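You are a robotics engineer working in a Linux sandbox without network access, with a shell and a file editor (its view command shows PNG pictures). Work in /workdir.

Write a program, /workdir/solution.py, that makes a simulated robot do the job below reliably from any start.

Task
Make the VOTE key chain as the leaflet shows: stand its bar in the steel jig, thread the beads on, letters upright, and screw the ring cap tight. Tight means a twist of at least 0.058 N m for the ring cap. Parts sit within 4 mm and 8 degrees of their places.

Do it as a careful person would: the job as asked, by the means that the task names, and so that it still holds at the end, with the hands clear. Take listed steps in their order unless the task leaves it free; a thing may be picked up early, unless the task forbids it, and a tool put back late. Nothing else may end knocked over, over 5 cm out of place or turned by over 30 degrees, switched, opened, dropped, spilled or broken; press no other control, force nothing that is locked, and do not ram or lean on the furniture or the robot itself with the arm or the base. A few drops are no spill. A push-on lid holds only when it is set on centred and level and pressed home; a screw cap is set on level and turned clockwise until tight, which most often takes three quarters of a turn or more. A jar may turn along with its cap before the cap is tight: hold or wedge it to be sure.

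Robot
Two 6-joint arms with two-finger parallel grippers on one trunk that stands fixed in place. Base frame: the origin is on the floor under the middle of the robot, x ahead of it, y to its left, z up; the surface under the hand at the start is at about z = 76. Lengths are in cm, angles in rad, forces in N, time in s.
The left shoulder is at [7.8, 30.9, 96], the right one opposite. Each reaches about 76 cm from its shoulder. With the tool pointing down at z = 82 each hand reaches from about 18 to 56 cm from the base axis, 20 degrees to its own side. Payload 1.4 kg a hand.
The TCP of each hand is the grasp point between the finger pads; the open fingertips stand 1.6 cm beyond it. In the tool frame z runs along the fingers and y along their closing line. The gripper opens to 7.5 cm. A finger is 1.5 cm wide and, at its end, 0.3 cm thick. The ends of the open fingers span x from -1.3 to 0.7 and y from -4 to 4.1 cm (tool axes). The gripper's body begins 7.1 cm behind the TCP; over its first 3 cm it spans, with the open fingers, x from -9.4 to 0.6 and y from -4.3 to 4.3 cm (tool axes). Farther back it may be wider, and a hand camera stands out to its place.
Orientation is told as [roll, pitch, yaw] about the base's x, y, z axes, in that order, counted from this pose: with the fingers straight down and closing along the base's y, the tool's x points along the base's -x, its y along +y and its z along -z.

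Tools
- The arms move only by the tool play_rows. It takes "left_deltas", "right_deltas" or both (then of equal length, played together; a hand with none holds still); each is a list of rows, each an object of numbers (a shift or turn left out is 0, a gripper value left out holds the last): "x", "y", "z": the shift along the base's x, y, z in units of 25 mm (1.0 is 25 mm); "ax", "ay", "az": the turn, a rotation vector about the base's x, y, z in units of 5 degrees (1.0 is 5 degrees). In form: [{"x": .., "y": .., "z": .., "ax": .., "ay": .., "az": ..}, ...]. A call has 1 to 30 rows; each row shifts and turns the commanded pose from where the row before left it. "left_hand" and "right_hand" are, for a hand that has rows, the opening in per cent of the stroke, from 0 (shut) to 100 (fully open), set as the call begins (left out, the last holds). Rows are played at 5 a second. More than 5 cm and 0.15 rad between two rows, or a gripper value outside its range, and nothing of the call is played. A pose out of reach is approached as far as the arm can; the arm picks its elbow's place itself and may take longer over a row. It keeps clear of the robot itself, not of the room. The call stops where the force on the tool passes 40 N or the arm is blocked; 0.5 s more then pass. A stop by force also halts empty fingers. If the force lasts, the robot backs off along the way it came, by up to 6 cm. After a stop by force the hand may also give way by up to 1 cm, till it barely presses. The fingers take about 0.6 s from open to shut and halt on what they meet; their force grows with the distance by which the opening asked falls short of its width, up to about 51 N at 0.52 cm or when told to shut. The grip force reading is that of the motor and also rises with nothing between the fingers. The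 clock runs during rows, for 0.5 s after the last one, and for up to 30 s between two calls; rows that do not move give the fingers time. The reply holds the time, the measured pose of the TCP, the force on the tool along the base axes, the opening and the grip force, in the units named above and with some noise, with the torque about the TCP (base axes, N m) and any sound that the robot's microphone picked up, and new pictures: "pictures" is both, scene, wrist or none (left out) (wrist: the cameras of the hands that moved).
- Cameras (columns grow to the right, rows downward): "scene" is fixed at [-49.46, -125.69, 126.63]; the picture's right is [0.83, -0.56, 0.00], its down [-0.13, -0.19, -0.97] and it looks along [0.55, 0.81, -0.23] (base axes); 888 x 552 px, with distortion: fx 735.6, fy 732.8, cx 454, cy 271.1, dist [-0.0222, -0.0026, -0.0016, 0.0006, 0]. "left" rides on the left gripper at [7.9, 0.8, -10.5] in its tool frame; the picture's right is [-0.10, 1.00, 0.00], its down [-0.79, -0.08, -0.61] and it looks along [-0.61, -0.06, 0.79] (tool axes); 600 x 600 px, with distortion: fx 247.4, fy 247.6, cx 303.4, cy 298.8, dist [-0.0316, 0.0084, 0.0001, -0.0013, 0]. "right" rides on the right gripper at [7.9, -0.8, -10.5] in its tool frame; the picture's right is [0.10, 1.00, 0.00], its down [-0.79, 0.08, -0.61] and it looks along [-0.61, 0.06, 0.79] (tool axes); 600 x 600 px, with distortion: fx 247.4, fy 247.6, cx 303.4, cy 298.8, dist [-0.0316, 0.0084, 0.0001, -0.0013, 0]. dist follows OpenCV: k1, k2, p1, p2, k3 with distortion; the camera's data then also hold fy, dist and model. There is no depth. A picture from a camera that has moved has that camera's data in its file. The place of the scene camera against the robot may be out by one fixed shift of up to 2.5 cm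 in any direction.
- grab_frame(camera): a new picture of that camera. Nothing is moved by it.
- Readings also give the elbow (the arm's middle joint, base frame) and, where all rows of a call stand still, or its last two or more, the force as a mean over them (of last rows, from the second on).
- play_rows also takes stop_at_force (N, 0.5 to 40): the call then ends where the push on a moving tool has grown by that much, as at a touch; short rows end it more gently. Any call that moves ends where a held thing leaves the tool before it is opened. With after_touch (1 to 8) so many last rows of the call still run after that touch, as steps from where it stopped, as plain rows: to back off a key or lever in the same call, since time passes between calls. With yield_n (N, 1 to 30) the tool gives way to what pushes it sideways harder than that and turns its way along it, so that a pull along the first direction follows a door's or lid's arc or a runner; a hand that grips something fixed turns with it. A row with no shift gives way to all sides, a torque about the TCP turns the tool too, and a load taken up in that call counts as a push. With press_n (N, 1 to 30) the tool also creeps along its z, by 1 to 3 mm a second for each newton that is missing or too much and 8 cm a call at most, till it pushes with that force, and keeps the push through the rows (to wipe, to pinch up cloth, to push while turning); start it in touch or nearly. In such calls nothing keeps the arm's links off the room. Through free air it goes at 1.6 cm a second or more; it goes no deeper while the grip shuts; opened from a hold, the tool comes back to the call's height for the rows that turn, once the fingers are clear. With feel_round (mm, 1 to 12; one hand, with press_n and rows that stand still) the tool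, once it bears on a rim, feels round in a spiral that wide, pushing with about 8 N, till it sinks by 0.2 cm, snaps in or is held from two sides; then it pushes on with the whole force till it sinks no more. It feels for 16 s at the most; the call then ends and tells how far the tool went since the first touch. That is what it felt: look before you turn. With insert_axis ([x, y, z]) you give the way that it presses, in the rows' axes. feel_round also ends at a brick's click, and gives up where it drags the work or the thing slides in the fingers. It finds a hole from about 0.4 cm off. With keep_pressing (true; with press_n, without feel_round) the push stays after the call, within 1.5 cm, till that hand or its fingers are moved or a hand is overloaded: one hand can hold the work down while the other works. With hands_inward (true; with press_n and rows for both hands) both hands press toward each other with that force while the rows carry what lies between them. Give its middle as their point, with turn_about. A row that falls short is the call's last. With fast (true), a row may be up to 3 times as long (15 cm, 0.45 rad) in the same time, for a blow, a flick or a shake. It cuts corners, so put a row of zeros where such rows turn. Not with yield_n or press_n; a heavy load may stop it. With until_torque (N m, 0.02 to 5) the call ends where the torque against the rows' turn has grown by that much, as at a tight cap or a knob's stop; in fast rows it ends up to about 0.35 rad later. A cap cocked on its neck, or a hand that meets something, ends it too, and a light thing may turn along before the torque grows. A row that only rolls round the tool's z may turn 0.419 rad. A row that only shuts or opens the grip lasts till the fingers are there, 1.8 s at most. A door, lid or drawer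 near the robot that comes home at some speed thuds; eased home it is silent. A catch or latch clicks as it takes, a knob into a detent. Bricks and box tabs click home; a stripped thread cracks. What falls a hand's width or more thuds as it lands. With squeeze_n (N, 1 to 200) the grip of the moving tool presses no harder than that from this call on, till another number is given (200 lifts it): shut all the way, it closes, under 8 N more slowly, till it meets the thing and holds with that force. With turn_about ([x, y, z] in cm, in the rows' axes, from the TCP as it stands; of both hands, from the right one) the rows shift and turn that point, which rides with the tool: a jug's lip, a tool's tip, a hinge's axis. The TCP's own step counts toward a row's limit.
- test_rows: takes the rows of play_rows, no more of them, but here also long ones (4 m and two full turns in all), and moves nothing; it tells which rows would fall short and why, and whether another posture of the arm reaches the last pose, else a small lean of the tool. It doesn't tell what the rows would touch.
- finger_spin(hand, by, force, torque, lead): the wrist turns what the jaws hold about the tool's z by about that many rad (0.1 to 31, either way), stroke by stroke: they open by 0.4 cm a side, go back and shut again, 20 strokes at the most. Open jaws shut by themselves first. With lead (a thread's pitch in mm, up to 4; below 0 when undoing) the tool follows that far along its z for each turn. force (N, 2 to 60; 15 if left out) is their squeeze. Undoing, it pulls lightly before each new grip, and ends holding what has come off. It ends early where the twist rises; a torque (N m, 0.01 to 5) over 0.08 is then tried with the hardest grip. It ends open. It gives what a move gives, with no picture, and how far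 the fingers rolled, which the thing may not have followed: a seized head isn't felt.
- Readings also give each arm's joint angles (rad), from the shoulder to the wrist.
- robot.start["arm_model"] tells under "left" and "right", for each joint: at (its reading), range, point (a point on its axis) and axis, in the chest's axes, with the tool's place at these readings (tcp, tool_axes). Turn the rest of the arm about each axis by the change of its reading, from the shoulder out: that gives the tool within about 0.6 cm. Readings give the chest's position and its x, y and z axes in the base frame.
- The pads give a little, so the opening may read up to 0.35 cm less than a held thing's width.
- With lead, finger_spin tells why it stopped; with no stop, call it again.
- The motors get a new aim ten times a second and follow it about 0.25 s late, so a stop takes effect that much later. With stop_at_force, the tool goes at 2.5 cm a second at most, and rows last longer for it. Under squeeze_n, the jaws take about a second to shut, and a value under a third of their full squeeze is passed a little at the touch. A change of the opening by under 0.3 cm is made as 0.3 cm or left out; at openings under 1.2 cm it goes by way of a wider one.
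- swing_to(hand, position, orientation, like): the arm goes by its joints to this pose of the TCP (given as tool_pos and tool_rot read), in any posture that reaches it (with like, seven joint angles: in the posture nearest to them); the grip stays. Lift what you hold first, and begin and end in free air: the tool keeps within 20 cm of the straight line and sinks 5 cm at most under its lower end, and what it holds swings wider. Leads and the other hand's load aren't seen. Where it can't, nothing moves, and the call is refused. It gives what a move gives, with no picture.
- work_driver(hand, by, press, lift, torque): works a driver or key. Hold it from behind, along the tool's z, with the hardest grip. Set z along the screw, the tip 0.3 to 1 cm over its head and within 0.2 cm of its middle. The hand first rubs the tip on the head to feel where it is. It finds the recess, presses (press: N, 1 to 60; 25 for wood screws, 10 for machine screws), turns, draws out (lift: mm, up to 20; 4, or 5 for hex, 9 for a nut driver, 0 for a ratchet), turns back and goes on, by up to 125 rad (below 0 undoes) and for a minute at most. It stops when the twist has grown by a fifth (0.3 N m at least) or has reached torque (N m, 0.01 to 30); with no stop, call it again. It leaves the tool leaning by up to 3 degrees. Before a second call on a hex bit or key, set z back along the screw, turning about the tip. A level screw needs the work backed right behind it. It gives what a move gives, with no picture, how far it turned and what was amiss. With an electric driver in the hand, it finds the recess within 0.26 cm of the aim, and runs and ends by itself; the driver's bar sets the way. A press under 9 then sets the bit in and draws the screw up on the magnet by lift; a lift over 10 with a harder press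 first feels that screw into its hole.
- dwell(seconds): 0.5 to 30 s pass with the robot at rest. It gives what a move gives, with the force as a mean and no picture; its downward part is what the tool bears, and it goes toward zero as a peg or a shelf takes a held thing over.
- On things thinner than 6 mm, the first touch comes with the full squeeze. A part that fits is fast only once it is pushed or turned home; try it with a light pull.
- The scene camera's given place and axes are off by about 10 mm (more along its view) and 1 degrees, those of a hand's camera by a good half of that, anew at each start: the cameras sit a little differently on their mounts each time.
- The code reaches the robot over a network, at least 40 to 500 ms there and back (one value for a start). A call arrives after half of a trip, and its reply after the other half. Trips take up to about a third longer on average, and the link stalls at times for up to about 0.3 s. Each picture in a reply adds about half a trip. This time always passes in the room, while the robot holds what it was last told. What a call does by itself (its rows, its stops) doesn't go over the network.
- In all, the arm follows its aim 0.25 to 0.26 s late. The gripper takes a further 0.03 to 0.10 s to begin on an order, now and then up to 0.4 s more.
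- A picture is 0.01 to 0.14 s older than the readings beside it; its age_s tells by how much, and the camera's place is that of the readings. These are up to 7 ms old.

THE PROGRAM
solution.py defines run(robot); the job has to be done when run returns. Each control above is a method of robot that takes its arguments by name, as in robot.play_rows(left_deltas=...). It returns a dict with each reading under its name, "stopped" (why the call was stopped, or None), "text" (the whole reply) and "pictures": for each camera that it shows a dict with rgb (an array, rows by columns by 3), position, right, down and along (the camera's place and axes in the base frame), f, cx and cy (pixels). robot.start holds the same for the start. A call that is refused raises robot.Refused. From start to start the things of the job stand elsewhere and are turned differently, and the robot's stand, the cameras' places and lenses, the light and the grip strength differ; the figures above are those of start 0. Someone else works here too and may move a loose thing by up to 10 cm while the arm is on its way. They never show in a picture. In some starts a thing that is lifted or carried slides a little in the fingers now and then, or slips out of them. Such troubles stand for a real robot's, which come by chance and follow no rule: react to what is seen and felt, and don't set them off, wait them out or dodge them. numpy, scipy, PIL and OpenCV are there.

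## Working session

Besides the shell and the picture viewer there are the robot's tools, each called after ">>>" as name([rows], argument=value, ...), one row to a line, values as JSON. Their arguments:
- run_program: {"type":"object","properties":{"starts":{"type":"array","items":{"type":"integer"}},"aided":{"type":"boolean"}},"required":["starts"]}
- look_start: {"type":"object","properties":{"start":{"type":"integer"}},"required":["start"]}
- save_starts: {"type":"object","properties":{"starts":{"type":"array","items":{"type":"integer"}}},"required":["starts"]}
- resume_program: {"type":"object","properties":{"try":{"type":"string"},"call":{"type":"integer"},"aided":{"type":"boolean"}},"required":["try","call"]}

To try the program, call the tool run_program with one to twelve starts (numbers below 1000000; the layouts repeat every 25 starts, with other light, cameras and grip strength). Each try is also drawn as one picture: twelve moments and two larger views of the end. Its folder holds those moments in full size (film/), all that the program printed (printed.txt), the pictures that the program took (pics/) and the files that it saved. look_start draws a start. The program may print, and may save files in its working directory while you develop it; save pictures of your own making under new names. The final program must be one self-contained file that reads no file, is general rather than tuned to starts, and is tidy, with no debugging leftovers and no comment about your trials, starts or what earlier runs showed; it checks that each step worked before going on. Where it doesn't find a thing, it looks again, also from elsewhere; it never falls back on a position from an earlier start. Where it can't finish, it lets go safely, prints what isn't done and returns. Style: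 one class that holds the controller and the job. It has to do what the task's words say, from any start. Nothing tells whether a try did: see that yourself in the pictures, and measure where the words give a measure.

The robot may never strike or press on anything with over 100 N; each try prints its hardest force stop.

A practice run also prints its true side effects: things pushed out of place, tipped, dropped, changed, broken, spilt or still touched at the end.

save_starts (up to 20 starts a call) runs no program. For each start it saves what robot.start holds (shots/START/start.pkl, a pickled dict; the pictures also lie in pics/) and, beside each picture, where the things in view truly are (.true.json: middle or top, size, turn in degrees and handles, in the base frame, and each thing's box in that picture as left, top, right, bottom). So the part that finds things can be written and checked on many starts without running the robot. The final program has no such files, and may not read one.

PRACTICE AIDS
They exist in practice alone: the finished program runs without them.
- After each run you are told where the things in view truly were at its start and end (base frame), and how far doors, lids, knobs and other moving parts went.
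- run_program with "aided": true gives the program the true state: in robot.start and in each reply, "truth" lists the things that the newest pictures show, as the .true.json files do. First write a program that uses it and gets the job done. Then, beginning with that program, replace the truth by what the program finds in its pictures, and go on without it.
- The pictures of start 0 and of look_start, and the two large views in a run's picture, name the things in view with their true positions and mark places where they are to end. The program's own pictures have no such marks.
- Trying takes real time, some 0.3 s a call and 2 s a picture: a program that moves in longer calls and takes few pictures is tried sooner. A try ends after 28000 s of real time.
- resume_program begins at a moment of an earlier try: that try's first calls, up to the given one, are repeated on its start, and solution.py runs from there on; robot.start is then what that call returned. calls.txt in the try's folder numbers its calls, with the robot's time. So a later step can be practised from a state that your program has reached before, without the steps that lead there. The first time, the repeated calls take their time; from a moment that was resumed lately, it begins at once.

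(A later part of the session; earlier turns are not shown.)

```bash
cd /workdir/dev; sed -n 520,1010p main.py
```

```text
    points = model(apply(inv(T), view.T[:3, 3]))[:, :3]
    middle = (points.min(0) + points.max(0)) / 2
    return middle, norm(points - middle, axis=1).max()


def close_up(view, centre, reach, blur):
    """A view's surroundings of centre, squarely seen, as a field of edge directions blurred by blur."""
    eye = view.T[:3, 3]
    far = norm(centre - eye)
    pixel = far / view.lens[0][0, 0]
    step = max(blur / 1.5, pixel / 1.6)
    x, y, z = sight_axes(view, centre)
    grid = np.arange(-int(reach / step), int(reach / step) + 1) * step
    pixels = project(view, centre + grid[None, :, None] * x + grid[:, None, None] * y).astype(np.float32)
    source = view.rgb if step < 1.2 * pixel else cv2.GaussianBlur(view.rgb, (0, 0), 0.5 * step / pixel)
    image = cv2.remap(source, pixels, None, cv2.INTER_CUBIC).astype(np.float32)
    clear = cv2.remap(view.clear, pixels, None, cv2.INTER_NEAREST)
    clear = cv2.erode(clear, np.ones((3, 3), np.uint8))
    if clear.mean() < 0.15:
        return None
    soft = max(0.45 * blur, 0.45 * pixel)
    image /= image[clear > 0].mean() + 10
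    spread = np.hypot(soft, pixel) / step
    image = cv2.GaussianBlur(image, (0, 0), soft / step) - cv2.GaussianBlur(image, (0, 0), 2.3 * spread)
    gx, gy = (cv2.Sobel(image, cv2.CV_32F, *order, scale=0.31 * spread) for order in ((1, 0), (0, 1)))
    xx, yy, xy = (cv2.transform(a * b, np.full((1, 3), 1 / 3)) for a, b in ((gx, gx), (gy, gy), (gx, gy)))
    strength = np.sqrt(xx + yy) + 1e-6
    lx, ly = (cv2.transform(g, np.array([[0.3, 0.5, 0.2]])) for g in (gx, gy))
    plain, signed = clear / (strength * (strength + 0.12)), clear / (np.hypot(lx, ly) + 0.2)
    field = cv2.merge([(xx - yy) * plain, 2 * xy * plain, lx * signed, ly * signed])
    if blur > pixel:
        field = cv2.GaussianBlur(field, (0, 0), 0.6 * blur / step)
    return Record(field=field, clear=clear, eye=eye, axes=np.array([x, y, z]), focal=far / step,
                  middle=(len(grid) - 1) / 2, weight=1 / (far + 5))


def agreement(model, patches, T, Rs, ps):
    """How well the model agrees with the close-ups, from about -1 to 1, at each of many poses near T."""
    total, mass = np.zeros(len(ps)), 1e-9
    for patch in patches:
        rows = model(apply(inv(T), patch.eye))
        local = (apply(T, rows[:, :3]) - patch.eye) @ patch.axes.T
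        way = rows[:, 3:6] @ (patch.axes @ T[:3, :3]).T
        flat = way[:, :2] - way[:, 2:] * local[:, :2] / local[:, 2:]
        length = norm(flat, axis=1) + 1e-9
        nx, ny = flat[:, 1] / length, -flat[:, 0] / length
        mix = np.c_[rows[:, 7] * (nx * nx - ny * ny), rows[:, 7] * 2 * nx * ny, rows[:, 6] * nx, rows[:, 6] * ny]
        spots = np.float32(rows[:, :3]) @ np.float32(patch.axes @ Rs).transpose(0, 2, 1)
        spots += np.float32((ps - patch.eye) @ patch.axes.T)[:, None]
        pixels = spots[..., :2] * (np.float32(patch.focal) / spots[..., 2:]) + np.float32(patch.middle)
        values = cv2.remap(patch.field, pixels, None, cv2.INTER_LINEAR)
        total += patch.weight * (values.reshape(len(ps), -1) @ np.float32(mix * length[:, None]).ravel())
        seen = sample(patch.clear, local[:, :2] * patch.focal / local[:, 2:] + patch.middle)
        mass += patch.weight * (length * (np.abs(rows[:, 6]) + rows[:, 7])) @ (0.15 + 0.85 * seen)
    return total / mass


def close_ups(views, centre, reach, blur):
    return [patch for view in views if (patch := close_up(view, centre, reach, blur))]


def fit(model, views, T, sway=LOOSE, blurs=(0.2, 0.1, 0.05), trust=0.012):
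    """The model's pose near T and its agreement there; sway tells how far it may well be turned and shifted from T."""
    pivot, size = extent(model, views[0], T)
    random, mean, weights = np.random.default_rng(0), np.zeros(6), np.log(16.5 / np.arange(1, 17))
    weights /= weights.sum()

    def poses(tries):
        steps = np.atleast_2d(tries) * sway
        Rs = Rotation.from_rotvec(steps[:, :3]).as_matrix() @ T[:3, :3]
        return Rs, apply(T, pivot) + steps[:, 3:] - Rs @ pivot

    found, patches = T, []
    for blur in blurs:
        patches = close_ups(views, apply(found, pivot), 1.15 * size + 4 * blur + 0.3, blur)
        cover = np.diag(np.minimum(1.0, np.repeat([0.9 * blur / size, 0.8 * blur], 3) / (np.array(sway) + 1e-9)) ** 2)
        for _ in range(9 if blur == blurs[-1] else 6):
            steps = random.standard_normal((32, 6)) @ np.linalg.cholesky(cover + 1e-10 * np.eye(6)).T
            steps = np.vstack([steps, -steps])
            doubt = trust * np.log1p(((mean + steps) ** 2).sum(1) / 3)
            best = steps[np.argsort(doubt - agreement(model, patches, found, *poses(mean + steps)))[:len(weights)]]
            mean, cover = mean + weights @ best, 0.35 * cover + 0.65 * (best.T * weights) @ best
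            found = pose(*(part[0] for part in poses(mean)))
    return found, agreement(model, patches, found, *poses(mean))[0]


def track(model, view, T, shifts, trust=0.0):
    """The best shift of a model from T, within two given shifts either way, and its agreement there."""
    middle, size = extent(model, view, T)
    coarse, fine = (close_ups([view], apply(T, middle), 1.15 * size + 1.4, blur) for blur in (0.1, 0.05))
    best = np.zeros(2)
    for patches, line, weight in ((coarse + fine, np.linspace(-1, 1, 25), trust), (fine, np.linspace(-0.12, 0.12, 13), 0.0)):
        tries = best + np.array(list(itertools.product(line, line)))
        scores = agreement(model, patches, T, np.broadcast_to(T[:3, :3], (len(tries), 3, 3)), T[:3, 3] + tries @ shifts)
        k = np.argmax(scores - 0.1 * (tries ** 2).sum(1) - weight * np.log1p((norm(tries @ shifts, axis=1) / 0.15) ** 2))
        best = tries[k]
    return best @ shifts, scores[k]


def misplacement(view, mark, across, upward, least=0.19):
    """The shift that makes a view show a mark just where it is thought to be, or None if it doesn't show it."""
    right, down, _ = sight_axes(view, apply(mark.T, mark.point))
    shift, score = track(mark.model, view, mark.T, np.array([across * right, upward * down]))
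    return -shift if score > least + 0.17 * norm(shift) else None


def aligned(model, views, T):
    """The views, each shifted by the little that makes it show a model just at T."""
    shifts = [track(model, view, T, 0.4 * sight_axes(view, T[:3, 3])[:2])[0] for view in views]
    return [Record(**dict(vars(view), T=shifted(view.T, -shift))) for view, shift in zip(views, shifts)]


def turn_seen(model, views, T):
    """By how much a bead is turned from T about the vertical, by views that may each be placed a little off."""
    turns = rad(np.arange(-16, 17))
    scores = -0.001 * np.abs(turns)
    for patch in close_ups(aligned(model, views, T), T[:3, 3], 2.4, 0.05):
        places = T[:3, 3] + grid_of(0.1, 0.025)[:, :2] @ patch.axes[:2]
        for k, turn in enumerate(turns):
            R = rz(turn) @ T[:3, :3]
            scores[k] += agreement(model, [patch], pose(R, T[:3, 3]), np.tile(R, (len(places), 1, 1)), places).max()
    return turns[scores.argmax()]


def masked(view, points):
    """The view without what lies within the outline of these points."""
    clear = cv2.fillConvexPoly(view.clear.copy(), cv2.convexHull(np.int32(np.round(project(view, points)))), 0)
    return Record(**dict(vars(view), clear=clear))


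def best_of(model, views, centre, turns, shifts, blur, keep, pivot=(0, 0, 0), reach=3.0):
    """The few best poses that have one of these rotations and the pivot at one of these shifts from centre."""
    patches, found = close_ups(views, centre, reach, blur), []
    for R in turns:
        T = pose(R, centre - R @ pivot)
        scores = agreement(model, patches, T, np.broadcast_to(R, (len(shifts), 3, 3)), T[:3, 3] + shifts)
        found.append((scores.max(), shifted(T, shifts[scores.argmax()])))
    return [T for _, T in sorted(found, key=lambda pair: -pair[0])[:keep]]


def grid_of(reach, step, heights=(0.0,)):
    line = np.arange(-reach, reach + 1e-6, step)
    return np.array(list(itertools.product(line, line, heights)))


def views_of(views, centre, count, reach=1.0):
    """The nearest views that show centre unhidden, from sides as different as there are."""
    ring = centre + reach * np.vstack([np.zeros(3), np.eye(3)[:2], -np.eye(3)[:2]])
    options = [view for view in views if sample(view.clear, project(view, ring)).mean() > 0.7]
    chosen = []
    while options and len(chosen) < count:
        def cost(view):
            sight = view.T[:3, 3] - centre
            apart = min([angle_between(sight, other.T[:3, 3] - centre) for other in chosen] + [0.5])
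            return np.log(norm(sight)) - apart + 2 * max(0.0, 0.45 - unit(sight)[2])
        chosen.append(options.pop(int(np.argmin([cost(view) for view in options]))))
    return chosen


def plan_view(views, low, high, height, step, share=0.5):
    """The plane at this height from above (rows along x), white balanced, and the place of each of its pixels."""
    xs, ys = np.arange(low[0], high[0], step), np.arange(low[1], high[1], step)
    places = np.stack(np.broadcast_arrays(xs[:, None], ys[None, :], height), axis=-1)
    layers, merits = [], []
    for view in views:
        pixels = project(view, places).astype(np.float32)
        sight = view.T[:3, 3] - places
        far = norm(sight, axis=-1)
        merit = cv2.remap(view.clear, pixels, None, cv2.INTER_NEAREST) * (sight[..., 2] / far) ** 3 / far ** 2
        layers.append(cv2.remap(view.rgb, pixels, None, cv2.INTER_LINEAR) / white_of(view))
        merits.append(np.float32(merit))
    merits = np.array(merits)
    merits = np.where(merits >= share * merits.max(0), merits, 0) + 1e-12
    return sum(layer * merit[..., None] for layer, merit in zip(layers, merits)) / merits.sum(0)[..., None], places


def white_of(view):
    """The colour that the bench and the leaflet have in a view."""
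    colours = view.rgb[::6, ::6][view.clear[::6, ::6] > 0].astype(np.float32)
    light = colours.min(1)
    return np.median(colours[light >= np.percentile(light, 70)], axis=0)



# ---------------------------------------------------------------- finding things on the bench

CUBE_SIDES = np.array([np.eye(3), rx(np.pi)] + [rz(k * np.pi / 2) @ rx(np.pi / 2) for k in range(4)])


def blobs(mask, places):
    """The places (x, y) of each patch of a mask, the largest first."""
    labels, count = ndimage.label(mask)
    return sorted((places[labels == k + 1][:, :2] for k in range(count)), key=len, reverse=True)


def rectangle(points):
    """The middle, length, breadth and heading of the smallest rectangle round points."""
    middle, (a, b), angle = cv2.minAreaRect(np.float32(points))
    return np.array(middle), max(a, b), min(a, b), rad(angle) + (np.pi / 2 if b > a else 0.0)


def opened(mask, size):
    return cv2.morphologyEx(np.uint8(mask), cv2.MORPH_OPEN, np.ones((size, size), np.uint8))


def find_board(views):
    """The pose of the wooden board, or None."""
    top = TABLE + BOARD[2]
    image, places = plan_view(views, *BENCH, top, 0.2)
    wood = (image[..., 0] - image[..., 2]) / (image.sum(-1) + 0.1) > 0.1
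    for patch in blobs(opened(wood, 9), places):
        middle, length, breadth, yaw = rectangle(patch)
        if abs(length - BOARD[0]) < 3 and abs(breadth - BOARD[1]) < 2.5:
            T = pose(rz(yaw), [*middle, top])
            T = fit(board_model, views_of(views, T[:3, 3], 10, 4.0), T, blurs=(0.8, 0.5, 0.3, 0.15, 0.1))[0]
            ends = [T, T @ pose(rz(np.pi))]
            blocks = [fit(block_model, views_of(views, apply(end, BLOCK_AT), 6), end, (0, 0, 0, 0.1, 0.1, 0.1))[1]
                      for end in ends]
            return ends[int(np.argmax(blocks))]
    return None


def find_table(views):
    """A frame on the table's front edge with x away from the robot, and rows (x, y, how far it is bare all round)."""
    image, places = plan_view(views, *BENCH, TABLE, 0.25)
    light, tint = image.mean(-1), (image[..., 0] - image[..., 2]) / (image.sum(-1) + 0.1)
    labels, _ = ndimage.label(opened((light > 0.6) & (np.abs(tint) < 0.06), 5))
    bare = (labels > 0) & (np.bincount(labels.ravel())[labels] > 2400)
    front = places[bare.argmax(0), np.arange(bare.shape[1])][bare.any(0)]
    slope, start = stats.siegelslopes(front[:, 0], front[:, 1])
    room = 0.25 * ndimage.distance_transform_edt(np.pad(bare, 1))[1:-1, 1:-1]
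    return pose(rz(-np.arctan(slope)), [start, 0.0, TABLE]), np.c_[places[::4, ::4, :2].reshape(-1, 2), room[::4, ::4].ravel()]


def triangulate(views, pairs):
    """The places of matched features that were seen from clearly different directions."""
    places = []
    for i, j, rays_i, rays_j in pairs:
        A, B = views[i].T, views[j].T
        a, b, base = rays_i @ A[:3, :3].T, rays_j @ B[:3, :3].T, B[:3, 3] - A[:3, 3]
        cosine = (a * b).sum(1)
        along = (a @ base - cosine * (b @ base)) / (1 - cosine ** 2 + 1e-9)
        good = (np.abs(epipolar(A, B, rays_i, rays_j)[0]) < 0.8) & (cosine < np.cos(rad(10))) & (along > 3)
        places.append((A[:3, 3] + a * along[:, None])[good])
    return np.vstack(places)


def find_plane(points, normal, within, width):
    """The unit normal, near the given one, and the points of the plane that holds most of the points."""
    random, best = np.random.default_rng(0), points[:0]
    for a, b, c in points[random.integers(len(points), size=(600, 3))]:
        tried = unit(np.cross(b - a, c - a))
        if abs(tried @ normal) > np.cos(within):
            best = max(best, points[np.abs((points - a) @ tried) < width], key=len)
    if len(best) < 20:
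        return None, best
    for _ in range(3):
        middle = best.mean(0)
        found = np.linalg.eigh(np.cov(best.T))[1][:, 0]
        best = points[np.abs((points - middle) @ found) < width]
    return found * np.sign(found @ normal), best


def find_leaflet(views, points, board):
    """The pose of the leaflet that stands behind the board, or None."""
    behind = points - board[:3, 3]
    behind = points[(behind[:, 0] > 0) & (behind[:, 0] < 30) & (behind[:, 2] > 1) & (behind[:, 2] < 32)]
    normal, sheet = find_plane(behind, ry(LEAFLET_LEAN)[:, 0], 0.4, 0.25) if len(behind) > 20 else (None, None)
    if normal is None:
        return None
    R = rz(heading(normal)) @ ry(LEAFLET_LEAN)
    foot = sheet.mean(0) - R[:, 2] * (sheet[:, 2].mean() - TABLE) / R[2, 2]
    middle = np.array([0.0, 0.0, 10.0])
    seen = views_of(views, foot + R @ middle, 8, 4.0)
    shifts = np.outer(np.arange(-16, 16, 0.3), R[:, 1])
    T = best_of(leaflet_model, seen, foot + R @ middle, [R], shifts, 0.5, 1, middle, 38.0)[0]
    return fit(leaflet_model, seen, T, SLIDING, blurs=(0.4, 0.2))[0]


def sweep(model, views, tiles, turns, heights, blur, size):
    """Poses on square tiles of the bench where a thing of this size seems to be, the likeliest first."""
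    shifts, found = grid_of(TILE / 2, blur, heights), []
    for centre in tiles:
        patches = close_ups(views_of(views, centre, 6), centre, 0.8 * TILE + size, blur)
        for R in turns if len(patches) > 1 else ():
            scores = agreement(model, patches, pose(R, centre), np.broadcast_to(R, (len(shifts), 3, 3)), centre + shifts)
            found += [(scores[k], pose(R, centre + shifts[k])) for k in np.argsort(-scores)[:150] if scores[k] > 0.1]
    poses = []
    for _, T in sorted(found, key=lambda pair: -pair[0]):
        if all(np.hypot(*(T[:2, 3] - other[:2, 3])) > 1.3 * size for other in poses):
            poses.append(T)
    return poses


def best_fit(model, views, options, **how):
    return max((fit(model, views, T, **how) for T in options), key=lambda found: found[1], default=(None, -1.0))


def find_jig(views, tiles, empty, guesses):
    """The jig's pose, at one of the guesses or on the tiles, and how well it fits."""
    model, turns = functools.partial(jig_model, empty=empty), [rz(a) for a in rad(np.arange(0, 180, 15))]

    def options():
        yield from guesses
        yield from sweep(model, views, tiles, turns, (TABLE + JIG[2] - tiles[0][2],), 0.5, 5.0)[:12]

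    best = (None, -1.0)
    for T in options():
        if len(seen := views_of(views, T[:3, 3], 7, 2.0)) > 1:
            best = max(best, fit(model, seen, T, SLIDING, blurs=(0.4, 0.2, 0.1, 0.06)), key=lambda found: found[1])
        if best[1] > 0.42:
            break
    return best


def colour_at(views, centre):
    """The white-balanced colour of a bead's body at centre."""
    colours = []
    for view in views:
        spots = [circle(centre, view.T[:3, 3] - centre, radius, 16)[:, :3] for radius in (0.4, 0.65)]
        colours.append(sample(view.rgb, project(view, np.vstack(spots))) / white_of(view))
    return np.vstack(colours)


def kinds_for(colours):
    """The kinds of part that may show these colours."""
    red, green, blue = (colours / (colours.sum(1, keepdims=True) + 0.05)).T
    if np.mean((red > 0.5) & (green < 0.26)) > 0.25:
        return ["T"]
    if np.mean(blue > 0.43) > 0.25:
        return ["V"]
    if np.mean(colours.max(1) < 0.22) > 0.45:
        return ["bar", "O", "E"]
    return ["E"] if np.mean(blue < 0.16) > 0.4 else ["round", "O", "cap", "E"]


def search(name, views, centre):
    """The pose of a part that lies, stands or leans with its body near centre, and how well it fits."""
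    model, kind = model_of(name), kind_of(name)
    near, close = grid_of(0.4, 0.2, (-0.4, 0.0, 0.4)), grid_of(0.1, 0.1, (-0.1, 0.0, 0.1))
    if kind == "cube":
        leans = [np.eye(3)] + [rz(a) @ rx(rad(25)) @ rz(-a) for a in rad(np.arange(0, 360, 60))]
        turns = [lean @ rz(a) for lean in leans for a in rad(np.arange(0, 90, 15))]
        blanks = [fit(blank_model, views, T, blurs=(0.15,))[0] for T in best_of(blank_model, views, centre, turns, near, 0.2, 3)]
        options = [T for blank in blanks
                   for T in best_of(model, views, blank[:3, 3], blank[:3, :3] @ CUBE_SIDES, close, 0.12, 2)]
        return best_fit(model, views, options)
    if kind == "round":
        turns = [np.eye(3)] + [rz(a) @ rx(rad(tilt)) for tilt, step in ((25, 60), (50, 30), (78, 18))
                               for a in rad(np.arange(0, 360, step))]
        options = best_of(model, views, centre, turns, grid_of(0.5, 0.1), 0.12, 4)
        return best_fit(model, views, options, sway=(0.5, 0.5, 0.5, 0.3, 0.3, 0.07), blurs=(0.12, 0.06))
    if kind == "cap":
        turns = [rz(a) @ rx(rad(tilt)) @ rz(rad(roll)) for a in rad(np.arange(0, 360, 15))
                 for tilt, roll in ((0, 0), (80, 0), (98, 0), (113, 0), (95, -25), (95, 25))]
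        options = [T for body in (0.7, RING_HEIGHT)
                   for T in best_of(model, views, centre, turns, near * 1.5, 0.22, 3, body * UP, 5.0)]
        return best_fit(model, views, options)
    turns = [rz(a) for a in rad(np.arange(0, 90, 15))] + [rz(a) @ rx(np.pi / 2 + 0.04) for a in rad(np.arange(0, 360, 6))]
    model = functools.partial(bar_model, BLOCK[2])
    options = [T for body in (1.0, 1.8) for T in best_of(model, views, centre, turns, near, 0.25, 2, body * UP, 13.0)]
    return best_fit(model, views, options)


def best_first(finds):
    return sorted(finds, key=lambda find: -find.score)


def squared_up(name, T):
    """T without its tilt, where the part rests nearly flat on one of its faces."""
    axes = T[:3, :3].T if kind_of(name) == "cube" else T[None, :3, 2]
    axis = axes[np.abs(axes[:, 2]).argmax()]
    axis = axis * np.sign(axis[2])
    within = {"cube": 10, "round": 14}.get(kind_of(name), 5)
    return pose(turn_onto(axis, UP) @ T[:3, :3], T[:3, 3]) if angle_between(axis, UP) < rad(within) else T

# ---------------------------------------------------------------- room for the hand

def finger_section(z):
    """A finger's back edge, front edge and thickness at the tool's z."""
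    return [np.interp(-z, -FINGER[:, 0], FINGER[:, k]) for k in (1, 2, 3)]


@functools.cache
def hand_shape(hand):
    """Balls (x, y, z, radius, finger) that cover a hand; finger is -1 or 1 for those that ride on one."""
    balls = []
    for z in np.r_[1.6:-0.5:-0.3, -1.0:-6.3:-0.65]:
        back, front, thick = finger_section(z)
        gap = 0.3 if z > -0.9 else 0.7
        for x in np.linspace(back, front, int((front - back) / gap) + 2):
            for y in np.linspace(0, thick, int(thick / 0.9) + 2):
                balls += [(x, side * y, z, 0.0, side) for side in (-1, 1)]
    balls += [(x, y, z, 1.0, 0) for x in np.linspace(-8.8, 0.6, 9) for y in np.linspace(-3.8, 3.8, 7)
              for z in (-7.1, -9.4)]
    balls += [(-4.4, 0.0, z, 3.6, 0) for z in (-11.5, -13.5, -15.5)]
    balls += [(x, 0.8 * SIDE[hand], -11.5, 0.9, 0) for x in np.arange(0.0, 7.0)]
    balls += [(8.3, 0.8 * SIDE[hand], -11.0, 2.4, 0)]
    return np.array(balls)


def hand_balls(hand, T, width):
    """The centres and radii of balls that cover the hand at T and its forearm."""
    shape = hand_shape(hand)
    centres = apply(T, shape[:, :3] + np.outer(shape[:, 4], [0.0, width / 2, 0.0]))
    q = joints_for(T, hand)
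    if q is None:
        return centres, shape[:, 3]
    chain = arm_chain(q, hand)[0]
    arm = np.vstack([np.linspace(chain[1], chain[2], 7), np.linspace(chain[2], chain[3], 3)])
    return np.vstack([centres, arm]), np.r_[shape[:, 3], [4.0] * 7, [4.8] * 3]


def thinned(centres, radii):
    """Fewer balls, for distances that need not be exact."""
    keep = (radii > 0) | (np.arange(len(radii)) % 5 == 0)
    return centres[keep], radii[keep]


def box(T, centre, size):
    return T @ pose(p=centre), np.array(size, float) / 2


def clearance(centres, radii, boxes, least=10.0):
    """The least gap between balls and boxes, up to least."""
    columns = np.ascontiguousarray(centres.T)
    low, high = (columns - radii).min(1), (columns + radii).max(1)
    middles, reaches = np.array([T[:3, 3] for T, _ in boxes]).reshape(-1, 3), [half @ half for _, half in boxes]
    bounds = norm(middles - np.clip(middles, low, high), axis=1) - np.sqrt(reaches)
    for k in np.argsort(bounds):
        if bounds[k] > max(least, 0.0):
            break
        T, half = boxes[k]
        over = np.abs(T[:3, :3].T @ (columns - T[:3, 3:])) - half[:, None]
        outside = np.sqrt((np.maximum(over, 0.0) ** 2).sum(0))
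        least = min(least, (outside + np.minimum(over.max(0), 0.0) - radii).min())
    return least


def is_hidden(place, sight, boxes):
    """Whether one of the boxes stands in front of a place that is seen along this line."""
    return clearance(place - np.outer(np.arange(1.7, 10.0, 0.4), unit(sight)), 0.3, boxes, 0.0) < 0


def body_gap(q, hand):
    """The gap that a hand and its wrist leave to the robot's body at these joint angles, up to 3."""
    T = arm_chain(q, hand)[1]
    if min(apply(T, [WRIST, (8.3, 0.0, -11.0), (0.0, 0.0, 0.0)])[:, 0]) > 26.0:
        return 3.0
    return clearance(*hand_balls(hand, T, STROKE), [box(np.eye(4), *solid) for solid in BODY], 3.0)


def cheapest_way(costs, is_free):
    """The stops that follow stop 0 on the cheapest way to stop 1 over free legs, or None if none is soon found."""
    free = set()
    for _ in range(300):
        toward, way = csgraph.dijkstra(costs, indices=1, return_predecessors=True)[1], [0]
        while toward[way[-1]] >= 0:
            way.append(toward[way[-1]])
        for leg in zip(way, way[1:]):
            if leg not in free and not is_free(*leg):
                costs[leg] = costs[leg[::-1]] = np.inf
                break
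            free.add(leg)
        else:
            return way[1:] or None
    return None


def hand_mask(lens, eye, width, size):
    """1 where a camera, at eye in a gripper's tool frame, sees past that gripper to what it holds."""
    camera, mask = Record(lens=lens, T=eye), np.ones(size, np.uint8)
    solids = [list(itertools.product((-9.4, 1.3), (-4.9, 4.9), (-6.2, -11.0))),
              list(itertools.product((-7.0, -1.5), (-3.2, 3.2), (-9.0, -15.0)))]
    for side in (-1, 1) if abs(eye[1, 3]) < 3 else (np.sign(eye[1, 3]),):
        sections = [list(itertools.product((back, front), (side * width / 2, side * (width / 2 + thick)), (z,)))
                    for z, back, front, thick in np.vstack([FINGER, [-7.6, *FINGER[-1, 1:]]])]
        solids += [a + b for a, b in zip(sections, sections[1:])]
    for corners in solids:
        if apply(inv(eye), corners)[:, 2].min() > 0.5:
            cv2.fillConvexPoly(mask, cv2.convexHull(np.int32(np.round(project(camera, corners)))), 0)
    return cv2.erode(mask, np.ones((3, 3), np.uint8))


# ---------------------------------------------------------------- ways to hold and to rest the parts

PITCHES, YAWS = rad(np.arange(-180, 180, 7.5)), rad(np.arange(0, 360, 15))


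def hover_for(name):
    """How high over its hold on a part the hand may travel."""
```

```bash
cd /workdir/dev; sed -n 1010,1440p main.py
```

```text
    """How high over its hold on a part the hand may travel."""
    return HOVER + 3.5 * (name == "bar")


def grasp(key, R, point, inside, width, spare=1.2, cost=0.0):
    """A hold with the tool's axes R and the part's point at inside in the tool frame.

    Holds that the part's symmetry makes alike have the same key.
    """
    return Record(key=key, T=pose(R, point - R @ inside), point=np.array(point, float), width=width,
                  opening=width + spare, cost=cost)


def clears_ring(option):
    """Whether fingers that hold the cap like this keep off its ring."""
    x, y, z = apply(inv(option.T), circle(RING_HEIGHT * UP, (0, 1, 0), RING, 40)[:, :3]).T
    back, front, _ = finger_section(z)
    return np.max([back - x, x - front, z - FINGER[0, 0], option.width / 2 - np.abs(y)], axis=0).min() > WIRE + 0.08


def cap_grasps():
    """Holds on the cap's barrel, on its ring as it stands, and across the ring's rim as it lies."""
    found = []
    for k, pitch in enumerate(PITCHES):
        if rad(70) < abs(pitch) < rad(130):
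            for (j, yaw), (depth, *how) in itertools.product(enumerate(YAWS), ((1.2, 1.2, 0.0), (1.2, 0.6, 0.5), (1.42, 0.6, 2.0))):
                barrel = (grasp(("barrel", k, j % 12), aim(yaw, pitch), height * UP, (0.1, 0.0, depth), 2 * BARREL, *how)
                          for height in (0.6, 0.45, 0.3))
                found += itertools.islice(filter(clears_ring, barrel), 1)
        elif rad(-10) < pitch < rad(50):
            how = (RING_HEIGHT * UP, (0.0, 0.0, 0.8))
            found += [grasp(("ring flat", k), aim(yaw, pitch), *how, 2 * WIRE, 2.6) for yaw in YAWS[::12]]
            found += [grasp(("ring edges", k), aim(yaw, pitch), *how, 2 * (RING + WIRE), 1.6) for yaw in YAWS[6::12]]
    for key in itertools.product(["rim"], range(-45, 46, 15), (90, 270), (-24, -12, 0, 12, 24, 36)):
        along, yaw, pitch = rad(key[1:])
        inside = (0.05 + np.clip(0.6 * pitch, -0.25, 0.25), 0.0, 1.35)
        for side, (spare, cost) in itertools.product((rz(0.0), rz(np.pi)), ((1.0, 3.0), (0.5, 3.5))):
            R = side @ ry(along) @ rx(np.pi / 2) @ aim(yaw, pitch)
            found.append(grasp(key, R, RING_HEIGHT * UP, inside, 2 * (RING + WIRE), spare, cost))
    return found


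@functools.cache
def grasps_for(kind):
    if kind == "cap":
        return cap_grasps()
    found, centre = [], np.zeros(3)
    for k, pitch in enumerate(PITCHES):
        level, across = [aim(yaw, pitch) for yaw in YAWS], [rx(s * np.pi / 2) @ aim(0.0, pitch) for s in (-1, 1)]
        if kind == "cube":
            for depth, spare, cost in ((1.15, 1.2, 0.0), (1.15, 0.6, 0.5), (1.55, 0.8, 0.8), (1.85, 0.6, 1.5)):
                how = (centre, (0.1, 0.0, depth), 2 * CUBE, spare, cost)
                found += [grasp(("letters", k), R, *how) for R in level[::6]]
                found += [grasp(("holes", s, k % 12), R, *how) for s, R in enumerate(across)]
        elif kind == "round":
            for spare, cost in ((1.2, 0.0), (0.6, 0.5)):
                found += [grasp(("waist", k), R, centre, (0.15, 0.0, 1.2), 2 * BALL, spare, cost) for R in level]
                found += [grasp(("holes",), R, centre, (0.15, 0.0, 1.25), 2 * BALL_HALF, spare, cost) for R in across]
        else:
            found += [grasp(("shaft", k, j % 6), R, 7.0 * UP, (0.0, 0.0, 0.5), 2 * SHAFT, 1.6) for j, R in enumerate(level)]
    return found


def holds_of(name, hands=HANDS, without=()):
    """The pairs of hand and kind of hold that there are for a part."""
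    return {(hand, option.key) for hand in hands for option in grasps_for(kind_of(name)) if option.key[0] not in without}


def rests_for(kind):
    """The poses in which a part may be put down, over the origin."""
    if kind == "cube":
        return [pose(rz(yaw) @ side, CUBE * UP) for side in CUBE_SIDES for yaw in YAWS[:6]]
    if kind == "round":
        lying = [pose(rz(yaw) @ CUBE_SIDES[2], BALL * UP) for yaw in YAWS[:12:3]]
        return lying + [pose(side, BALL_HALF * UP) for side in CUBE_SIDES[:2]]
    if kind == "bar":
        return [pose(rz(yaw)) for yaw in YAWS[:6]]
    return [pose(rz(yaw)) @ pose(rx(rad(tilt)) @ rz(rad(roll)), (0.0, 2.0, height)) for yaw in YAWS[::2]
            for tilt, roll, height in ((98, 0, 0.8), (91, 24, 0.7), (91, -24, 0.7))]

# ---------------------------------------------------------------- the controller and the job

class KeyChainJob:
    def __init__(self, robot):
        self.robot = robot
        self.reply = robot.start
        self.mount = {hand: inv(reading_pose(robot.start, hand)) @ camera_pose(robot.start["pictures"][hand])
                      for hand in HANDS}
        self.lens = {hand: lens_of(robot.start["pictures"][hand]) for hand in HANDS}
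        self.size = robot.start["pictures"]["right"]["rgb"].shape[:2]
        self.errors = {hand: np.zeros(len(ARM_ERROR)) for hand in HANDS}
        self.level = np.eye(4)
        self.command = {hand: reading_pose(robot.start, hand) for hand in HANDS}
        self.lead = {hand: np.zeros(3) for hand in HANDS}
        self.bias = {hand: np.zeros(3) for hand in HANDS}
        self.high, self.views, self.pairs = [], [], []
        self.board = self.edge = self.leaflet = self.bare = None
        self.parts, self.misses = {}, []
        self.load = dict.fromkeys(HANDS)
        self.mounted, self.placed, self.looks_left = [], 0, dict.fromkeys(LETTERS, 4)
        self.turned, self.tight = 0.0, False
        self.attempt, self.setbacks = (None, None), collections.Counter()
        self.random = np.random.default_rng(0)

    # ------------------------------------------------------------ where the hands are

    def eye(self, hand):
        return nudged(self.mount[hand], self.errors[hand][6:])

    def joints(self, hand):
        return joints_for(reading_pose(self.reply, hand), hand)

    def tool_at(self, hand, q):
        """The true pose of the fingers where the joints read q."""
        return shifted(self.level @ arm_chain(q + joint_error(q, hand, self.errors[hand]), hand)[1], self.bias[hand])

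    def tool(self, hand):
        return self.tool_at(hand, self.joints(hand))

    def joints_to_read(self, hand, T):
        """What the joints read with the fingers truly at T, or None out of reach."""
        q = joints_for(inv(self.level) @ shifted(T, -self.bias[hand]), hand)
        return None if q is None else q - joint_error(q, hand, self.errors[hand])

    def slack(self, hand, T):
        """How far the arm is from a joint's end or the robot's body with the fingers at T; negative out of reach."""
        q = self.joints_to_read(hand, T)
        least = -1.0 if q is None else min(((q - JOINT_LOW) * LOW_WEIGHT).min(), (JOINT_HIGH - q).min())
        return least if least < -0.1 or (gap := body_gap(q, hand)) >= 3.0 else min(least, 0.05 * gap)

    def width(self, hand):
        return self.reply[hand + "_width"]

    # ------------------------------------------------------------ moving

    def play(self, paths, widths=None, **options):
        """Commands a list of poses, as they are read, for each hand; tells why it stopped, if it did."""
        count = max(map(len, paths.values()))
        rows = {}
        for hand, path in paths.items():
            poses = [self.command[hand]] + path + path[-1:] * (count - len(path))
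            steps = [between(a, b) / np.repeat([rad(5), 2.5], 3) for a, b in zip(poses, poses[1:])]
            rows[hand] = [dict(zip(("ax", "ay", "az", "x", "y", "z"), map(float, step))) for step in steps]
            self.command[hand] = path[-1]
        for hand, width in (widths or {}).items():
            options[hand + "_hand"] = float(np.clip(100 * width / STROKE, 0, 100))
        for first in range(0, count, 30):
            deltas = {hand + "_deltas": rows[hand][first:first + 30] for hand in rows}
            self.reply = self.robot.play_rows(**deltas, **options)
            if why := self.reply["stopped"] or "out of reach" * ("out of reach" in self.reply["text"]):
                break
        for hand in paths:
            reading = reading_pose(self.reply, hand)
            if why or norm(between(reading, self.command[hand])[3:]) > 2.5:
                self.command[hand], self.lead[hand] = reading, np.zeros(3)
        return why

    def move(self, paths, widths=None, **options):
        """Plays paths along which nothing should be met."""
        if why := self.play(paths, widths, **options):
            raise RuntimeError("a move was cut short: %s" % why)

    def grip(self, hand, width, **options):
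        self.move({hand: [self.command[hand]]}, {hand: width}, **options)

    def joint_path(self, hand, stops, step=3.5):
        """Poses, as they are read, along straight lines in the joints from here through these joint angles."""
        # The arm's own command drifts from the sum of the rows, so it is reckoned anew from the reading.
        self.command[hand] = nudged(self.command[hand], 0.7 * between(self.command[hand], reading_pose(self.reply, hand)))
        path, q = [], joints_for(self.command[hand], hand)
        q = self.joints(hand) if q is None else q
        for goal in stops:
            fine = [arm_chain(a, hand)[1] for a in np.linspace(q, goal, 13)]
            longest = max(max(norm(d[3:]) / step, norm(d[:3]) / 0.135) for d in map(between, fine, fine[1:]))
            path += [arm_chain(a, hand)[1] for a in np.linspace(q, goal, int(12 * longest) + 2)[1:]] + fine[-1:]
            q = goal
        self.lead[hand], self.bias[hand] = np.zeros(3), np.zeros(3)
        # A nearly straight arm takes longer to come to rest.
        return path + path[-1:] * (4 if q[2] < 1.0 else 0)

    def line_path(self, hand, stops, step):
        """Poses, as they are read, that take the fingers straight through these true poses."""
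        path = [self.command[hand]]
        for T in stops:
            if self.slack(hand, T) < -0.02:
                raise RuntimeError("the way leads out of the arm's reach")
            start = path[-1]
            way = between(start, shifted(arm_chain(self.joints_to_read(hand, T), hand)[1], self.lead[hand]))
            count = int(max(norm(way[3:]) / step, norm(way[:3]) / 0.11)) + 1
            path += [nudged(start, way * k / count) for k in range(1, count + 1)]
        return path[1:]

    def slide(self, hand, *stops, step=0.5, **options):
        self.move({hand: self.line_path(hand, stops, step)}, **options)

    def lower(self, hand, T, rise=0.6, step=0.3, landed=False):
        """After a move down, brings the fingers down onto T with the lead that the joints' friction then needs."""
        trail = self.command[hand][:3, 3] - reading_pose(self.reply, hand)[:3, 3]
        self.lead[hand] = np.clip(self.lead[hand] + [0.7, 0.7, 0.0 if landed else 0.7] * (trail - self.lead[hand]), -0.6, 0.6)
        self.slide(hand, shifted(T, rise * UP), T, step=step)

    def obstacles(self, without=()):
        """Boxes that cover the bench and what stands on it."""
        boxes = [box(self.edge, (39.7, 0.0, -2.5), (80.0, 300.0, 5.0)), box(self.board, -BOARD[2] / 2 * UP, BOARD),
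                 box(self.board, BLOCK_AT + BLOCK[2] / 2 * UP, BLOCK),
                 box(self.leaflet, (4.85, 0.0, 15.5), (10.0, LEAFLET[0] + 1.5, 32.0)),
                 box(self.edge, (apply(inv(self.edge), self.leaflet[:3, 3])[0] + 20.0, 0.0, 15.0), (20.0, 300.0, 30.0))]
        boxes += [box(self.board, peg + 0.2 * UP, (0.35, 0.35, 0.5)) for peg in PEGS]
        for name, T in self.parts.items():
            if name not in without and not self.is_held(name):
                boxes += [box(T, *solid) for solid in SOLIDS[kind_of(name)]]
        return boxes

    def is_held(self, name):
        return any(load is not None and load.name == name for load in self.load.values())

    def balls(self, hand, T, width):
        """The centres and radii of balls that cover a hand at T, its forearm and its load."""
        centres, radii = hand_balls(hand, T, width)
        if (load := self.load[hand]) is None:
            return centres, radii
        corners = apply(T @ load.T, corners_of(load.name))
        return np.vstack([centres, corners]), np.r_[radii, np.zeros(len(corners))]

    def other_balls(self, hand):
        return thinned(*self.balls(OTHER[hand], self.tool(OTHER[hand]), self.width(OTHER[hand])))

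    def room(self, hand, T, width, boxes, other=None):
        """The least gap that the hand at T leaves to these boxes and to the balls of the other hand."""
        centres, radii = self.balls(hand, T, width)
        gap = clearance(centres, radii, boxes, 3.0)
        if other is not None:
            centres, radii = thinned(centres, radii)
            gap = min(gap, (distance.cdist(centres, other[0]) - radii[:, None] - other[1]).min() - 2.0)
        return gap

    def withdraw(self, hand, length=4.0):
        """Draws a hand off what it is near, in the direction that leaves it the most room."""
        T, boxes, other = self.tool(hand), self.obstacles(), self.other_balls(hand)
        back, inward = -T[:3, 2], unit((shoulder(hand) - T[:3, 3]) * [1, 1, 0])

        def merit(way):
            stops = [shifted(T, share * length * way) for share in (0.1, 0.2, 0.35, 0.6, 1.0)]
            gaps = [min(self.room(hand, stop, self.width(hand), boxes, other), 2.0) for stop in stops]
            return gaps[-1] + sum(gap + 20 * min(gap, 0.1) for gap in gaps) - 50 * (self.slack(hand, stops[-1]) < 0.02)

        ways = unit(np.array([UP, back, back + UP, back * [1, 1, 0.01], inward + UP, inward]))
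        self.slide(hand, shifted(T, length * max(ways, key=lambda way: merit(way) + 0.2 * way[2])))

    def route(self, hand, goal, width):
        """Joint angles through which the hand gets to goal with room around it and its load, or None."""
        boxes, other, start = self.obstacles(), self.other_balls(hand), self.tool(hand)
        ends = [(T[:3, 3], self.room(hand, T, width, boxes, other)) for T in (start, goal)]
        if ends[1][1] < 0:
            return None

        def is_free(q):
            T = self.tool_at(hand, q)
            wanted = min([1.5] + [gap - 0.2 + 0.15 * norm(T[:3, 3] - end) for end, gap in ends])
            return self.room(hand, T, width, boxes, other) >= wanted and body_gap(q, hand) > 0.4

        def leg_is_free(a, b):
            return all(map(is_free, np.linspace(a, b, int(np.abs(b - a) @ LEVERS / 1.5) + 2)[1:-1]))

        vias = [pose(aim(-0.3 * SIDE[hand], 0.4), [x, 20.0 * SIDE[hand], 98.0]) for x in (30.0, 40.0)]
        for T in (start, goal):
            high = max(97 - T[2, 3], 2)
            vias += [shifted(T, by) for by in ([0, 0, 4], [0, 0, 10], [-3, 0, 8], [-6, 0, high], [-12, 0, 6], -6 * T[:3, 2])]
        stops = [self.joints(hand), self.joints_to_read(hand, goal)]
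        vias = [self.joints_to_read(hand, T) for T in vias if self.slack(hand, T) > 0.02]
        for _ in range(3):
            stops += filter(is_free, vias)
            # A leg counts by its length, and for more where a load that slipped would miss the table.
            places = apply(inv(self.edge), [self.tool_at(hand, q)[:3, 3] for q in stops])
            overhang = np.maximum(3.0 - places[:, 0], 0.0) * (self.load[hand] is not None)
            costs = distance.cdist(stops, stops, w=LEVERS ** 2) + 1.0 + 2 * (overhang + overhang[:, None])
            if way := cheapest_way(costs, lambda a, b: leg_is_free(stops[a], stops[b])):
                return [stops[k] for k in way]
            shares = self.random.choice([0.0, 0.0, 0.3, 0.7, 1.0, 1.0], (50, 1))
            vias = stops[0] + shares * (stops[1] - stops[0]) + 0.3 * self.random.standard_normal((50, 6))
            vias = np.clip(vias, JOINT_LOW + 0.1 / LOW_WEIGHT, JOINT_HIGH - 0.1)
        return None

    def try_travel(self, hand, goal, width=None):
        """Takes a hand to goal through free air, sending the other hand aside if need be; False with no free way."""
        if self.slack(hand, goal) < 0:
            return False
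        span = max(self.width(hand), width or 0.0)
        if self.room(hand, goal, span, [], self.other_balls(hand)) < 1.0 or (way := self.route(hand, goal, span)) is None:
            self.park(OTHER[hand])
            if width is not None and width < span:
                self.grip(hand, span := width)
            way = self.route(hand, goal, span)
        if way is not None:
            self.move({hand: self.joint_path(hand, way)}, None if width is None else {hand: width})
        return way is not None

    def travel(self, hand, goal, width=None):
        if not self.try_travel(hand, goal, width):
            raise RuntimeError("no free way for the %s hand" % hand)

    def park(self, hand):
        goal = pose(aim(0.0, 0.35), [30.0, 42.0 * SIDE[hand], 97.0])
        if norm(self.tool(hand)[:3, 3] - goal[:3, 3]) > 2:
            way = self.route(hand, goal, self.width(hand))
            if way is not None:
                self.move({hand: self.joint_path(hand, way)})

    # ------------------------------------------------------------ looking

    def snap(self, hand):
        """A picture from a hand's camera, placed by the arm's readings."""
        picture = self.robot.grab_frame(camera=hand)["pictures"][hand]
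        q = joints_for(camera_pose(picture) @ inv(self.mount[hand]), hand)
        return self.located(Record(hand=hand, rgb=picture["rgb"], lens=self.lens[hand], q=q, mount=self.mount[hand]))

    def located(self, view):
        """The view with its pose and the mask of what both hands leave clear, as their poses are now known."""
        hand, other = view.hand, OTHER[view.hand]
        view.T = self.tool_at(hand, view.q) @ self.eye(hand)
        past_other = hand_mask(view.lens, inv(self.tool(other)) @ view.T, self.width(other), self.size)
        view.clear = hand_mask(view.lens, self.eye(hand), self.width(hand), self.size) & cv2.erode(past_other, None)
        return view

    def viewpoint(self, hand, target, reach, dislike, other=None):
        """The cost and the pose from which a hand's camera best sees target, given a dislike of each line of sight."""
        eye, width, here = self.eye(hand), self.width(hand), self.tool(hand)
        mask = cv2.erode(hand_mask(self.lens[hand], eye, width, self.size), np.ones((51, 51), np.uint8))
        boxes, options = self.obstacles() + [box(self.edge, (40.0, 0.0, 2.5), (80.0, 300.0, 5.0))], []
        for yaw, pitch, below in itertools.product(heading(target - shoulder(hand)) + rad(np.arange(-90, 91, 15)),
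                                                   rad([-10, 5, 20, 35, 48, 60]), rad([0, 12, 24, 36])):
            R = aim(yaw, pitch)
            sight = eye[:3, :3] @ [0.0, -np.sin(below), np.cos(below)]
            if sample(mask, project(Record(lens=self.lens[hand], T=eye), eye[:3, 3] + sight)) < 1:
                continue
            sight = R @ sight
            cost = dislike(sight)
            for far in (1.0, 1.25, 1.6, 2.1):
                T = pose(R, target - reach * far * sight - R @ eye[:3, 3])
                way = 0.1 * norm(T[:3, :3] - here[:3, :3]) + norm(T[:3, 3] - here[:3, 3]) / 100
                options.append((far + cost + way, T))
        for cost, T in sorted(options, key=lambda option: option[0]):
            if self.slack(hand, T) > 0.06 and self.room(hand, T, width, boxes, other) > 1.5:
                return cost, T
        return np.inf, None

    def inspect(self, target, count, hands=HANDS, reach=13.0, slope=rad(60), apart=0.7):
        """New views of a place from different sides."""
        def dislike(sight):
            novelty = min([angle_between(sight, target - view.T[:3, 3]) for view in views] + [apart])
            return 0.8 * abs(dip(sight) - slope) - 2 * novelty + is_hidden(target, sight, boxes)

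        views, boxes = [], self.obstacles()
        for _ in range(count):
            options = [(*self.viewpoint(hand, target, reach, dislike), hand) for hand in hands]
            for _, T, hand in sorted(options, key=lambda option: option[0] + 2 * (self.load[option[2]] is not None)):
                if T is not None and self.try_travel(hand, T):
                    views.append(self.snap(hand))
                    break
        return views

    # ------------------------------------------------------------ getting to know the bench

    def take_in(self, views, spreads):
        """Adds views to those of the bench, learns the arms' errors from them all and finds the board."""
        for view in views:
            view.features = find_features(view)
            self.pairs += [(len(self.views), k, *shared) for k, known in enumerate(self.views)
                           if (shared := match_features(view, known))]
            self.views.append(view)
        self.shift_views(inv(self.level))
        adjust(self.views, self.pairs, self.errors, spreads)
        board = find_board(self.high)
        if board is None:
            raise RuntimeError("the board is not to be seen")
        board = fit(board_model, views_of(self.views, board[:3, 3], 16, 4.0), board, blurs=(0.15, 0.1))[0]
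        self.board = pose(rz(heading(board[:3, 0])), [*board[:2, 3], TABLE + BOARD[2]])
        self.level = self.board @ inv(board)
        self.shift_views(self.level)

    def shift_views(self, T):
        for view in self.views:
            view.T = T @ view.T

    def tiles(self, centre=None, radius=np.inf):
        """The middles of square tiles that cover the bench round the board, or their part round centre."""
        board, front = (apply(inv(self.edge), T[:3, 3]) for T in (self.board, self.leaflet))
        xs, ys = np.arange(TILE / 2, front[0] + 9, TILE), board[1] + np.arange(-36, 27, TILE)
        tiles = apply(self.edge, list(itertools.product(xs, ys, [0.8])))
        leaflet = self.obstacles()[3:4]
        return [tile for tile in tiles if clearance(tile[None], 0.0, leaflet) > -1.5
                and (centre is None or np.hypot(*(tile - centre)[:2]) < radius)]

    def scan(self):
        """Pictures of the bench from high up, with both wrists turned many ways."""
        views = []
        for right, left in SCAN:
            goals = {hand: pose(aim(rad(yaw), rad(pitch)), [x, y, z])
                     for hand, (x, y, z, yaw, pitch) in zip(HANDS, (right, left))}
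            if self.leaflet is None:
                paths = {hand: self.joint_path(hand, [self.joints_to_read(hand, goals[hand])]) for hand in HANDS}
                self.move(paths, dict.fromkeys(HANDS, STROKE))
                views += [self.snap(hand) for hand in HANDS]
            else:
                views += [self.snap(hand) for hand in HANDS if self.try_travel(hand, goals[hand])]
        return views

    def map_bench(self):
        """Finds the table's edge, the leaflet, the jig and the bar, which the hands have to keep clear of."""
        self.edge, self.bare = find_table(self.high)
        leaflet = find_leaflet(self.high, triangulate(self.views, self.pairs), self.board)
        if leaflet is None:
            raise RuntimeError("the leaflet is not to be seen")
        self.leaflet, known = leaflet, self.parts.get("jig")
        jig, score = find_jig(self.views, self.tiles(), not self.placed, [] if known is None else [known])
        if score < 0.3:
            raise RuntimeError("the jig is not to be seen")
        if known is not None and jig[:3, 0] @ known[:3, 0] < 0:
            jig = jig @ pose(rz(np.pi))
        stack = ORDER[:self.placed]
        self.parts = {name: jig @ inv(known) @ T if name in stack else T
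                      for name, T in self.parts.items() if name in stack or self.is_held(name)}
        self.parts["jig"] = jig
        self.identify(self.views, [apply(self.board, BLOCK_AT + 1.5 * UP)], 0.3, ["bar"])
        if "bar" in self.parts and norm(self.parts["bar"][:3, 3] - apply(self.board, BLOCK_AT)) < 0.6:
            self.parts["bar"] = pose(self.board[:3, :3], self.parts["bar"][:3, 3])

    def close_views(self):
        """Pictures of the board and the jig from nearby."""
        jig, views = self.parts["jig"][:3, 3], []
        along = sorted((apply(self.board, (x, y, 0.0)) for x, y in ((-9, -4), (-5, 3), (0, -4), (5, 3), (11, -2))),
```

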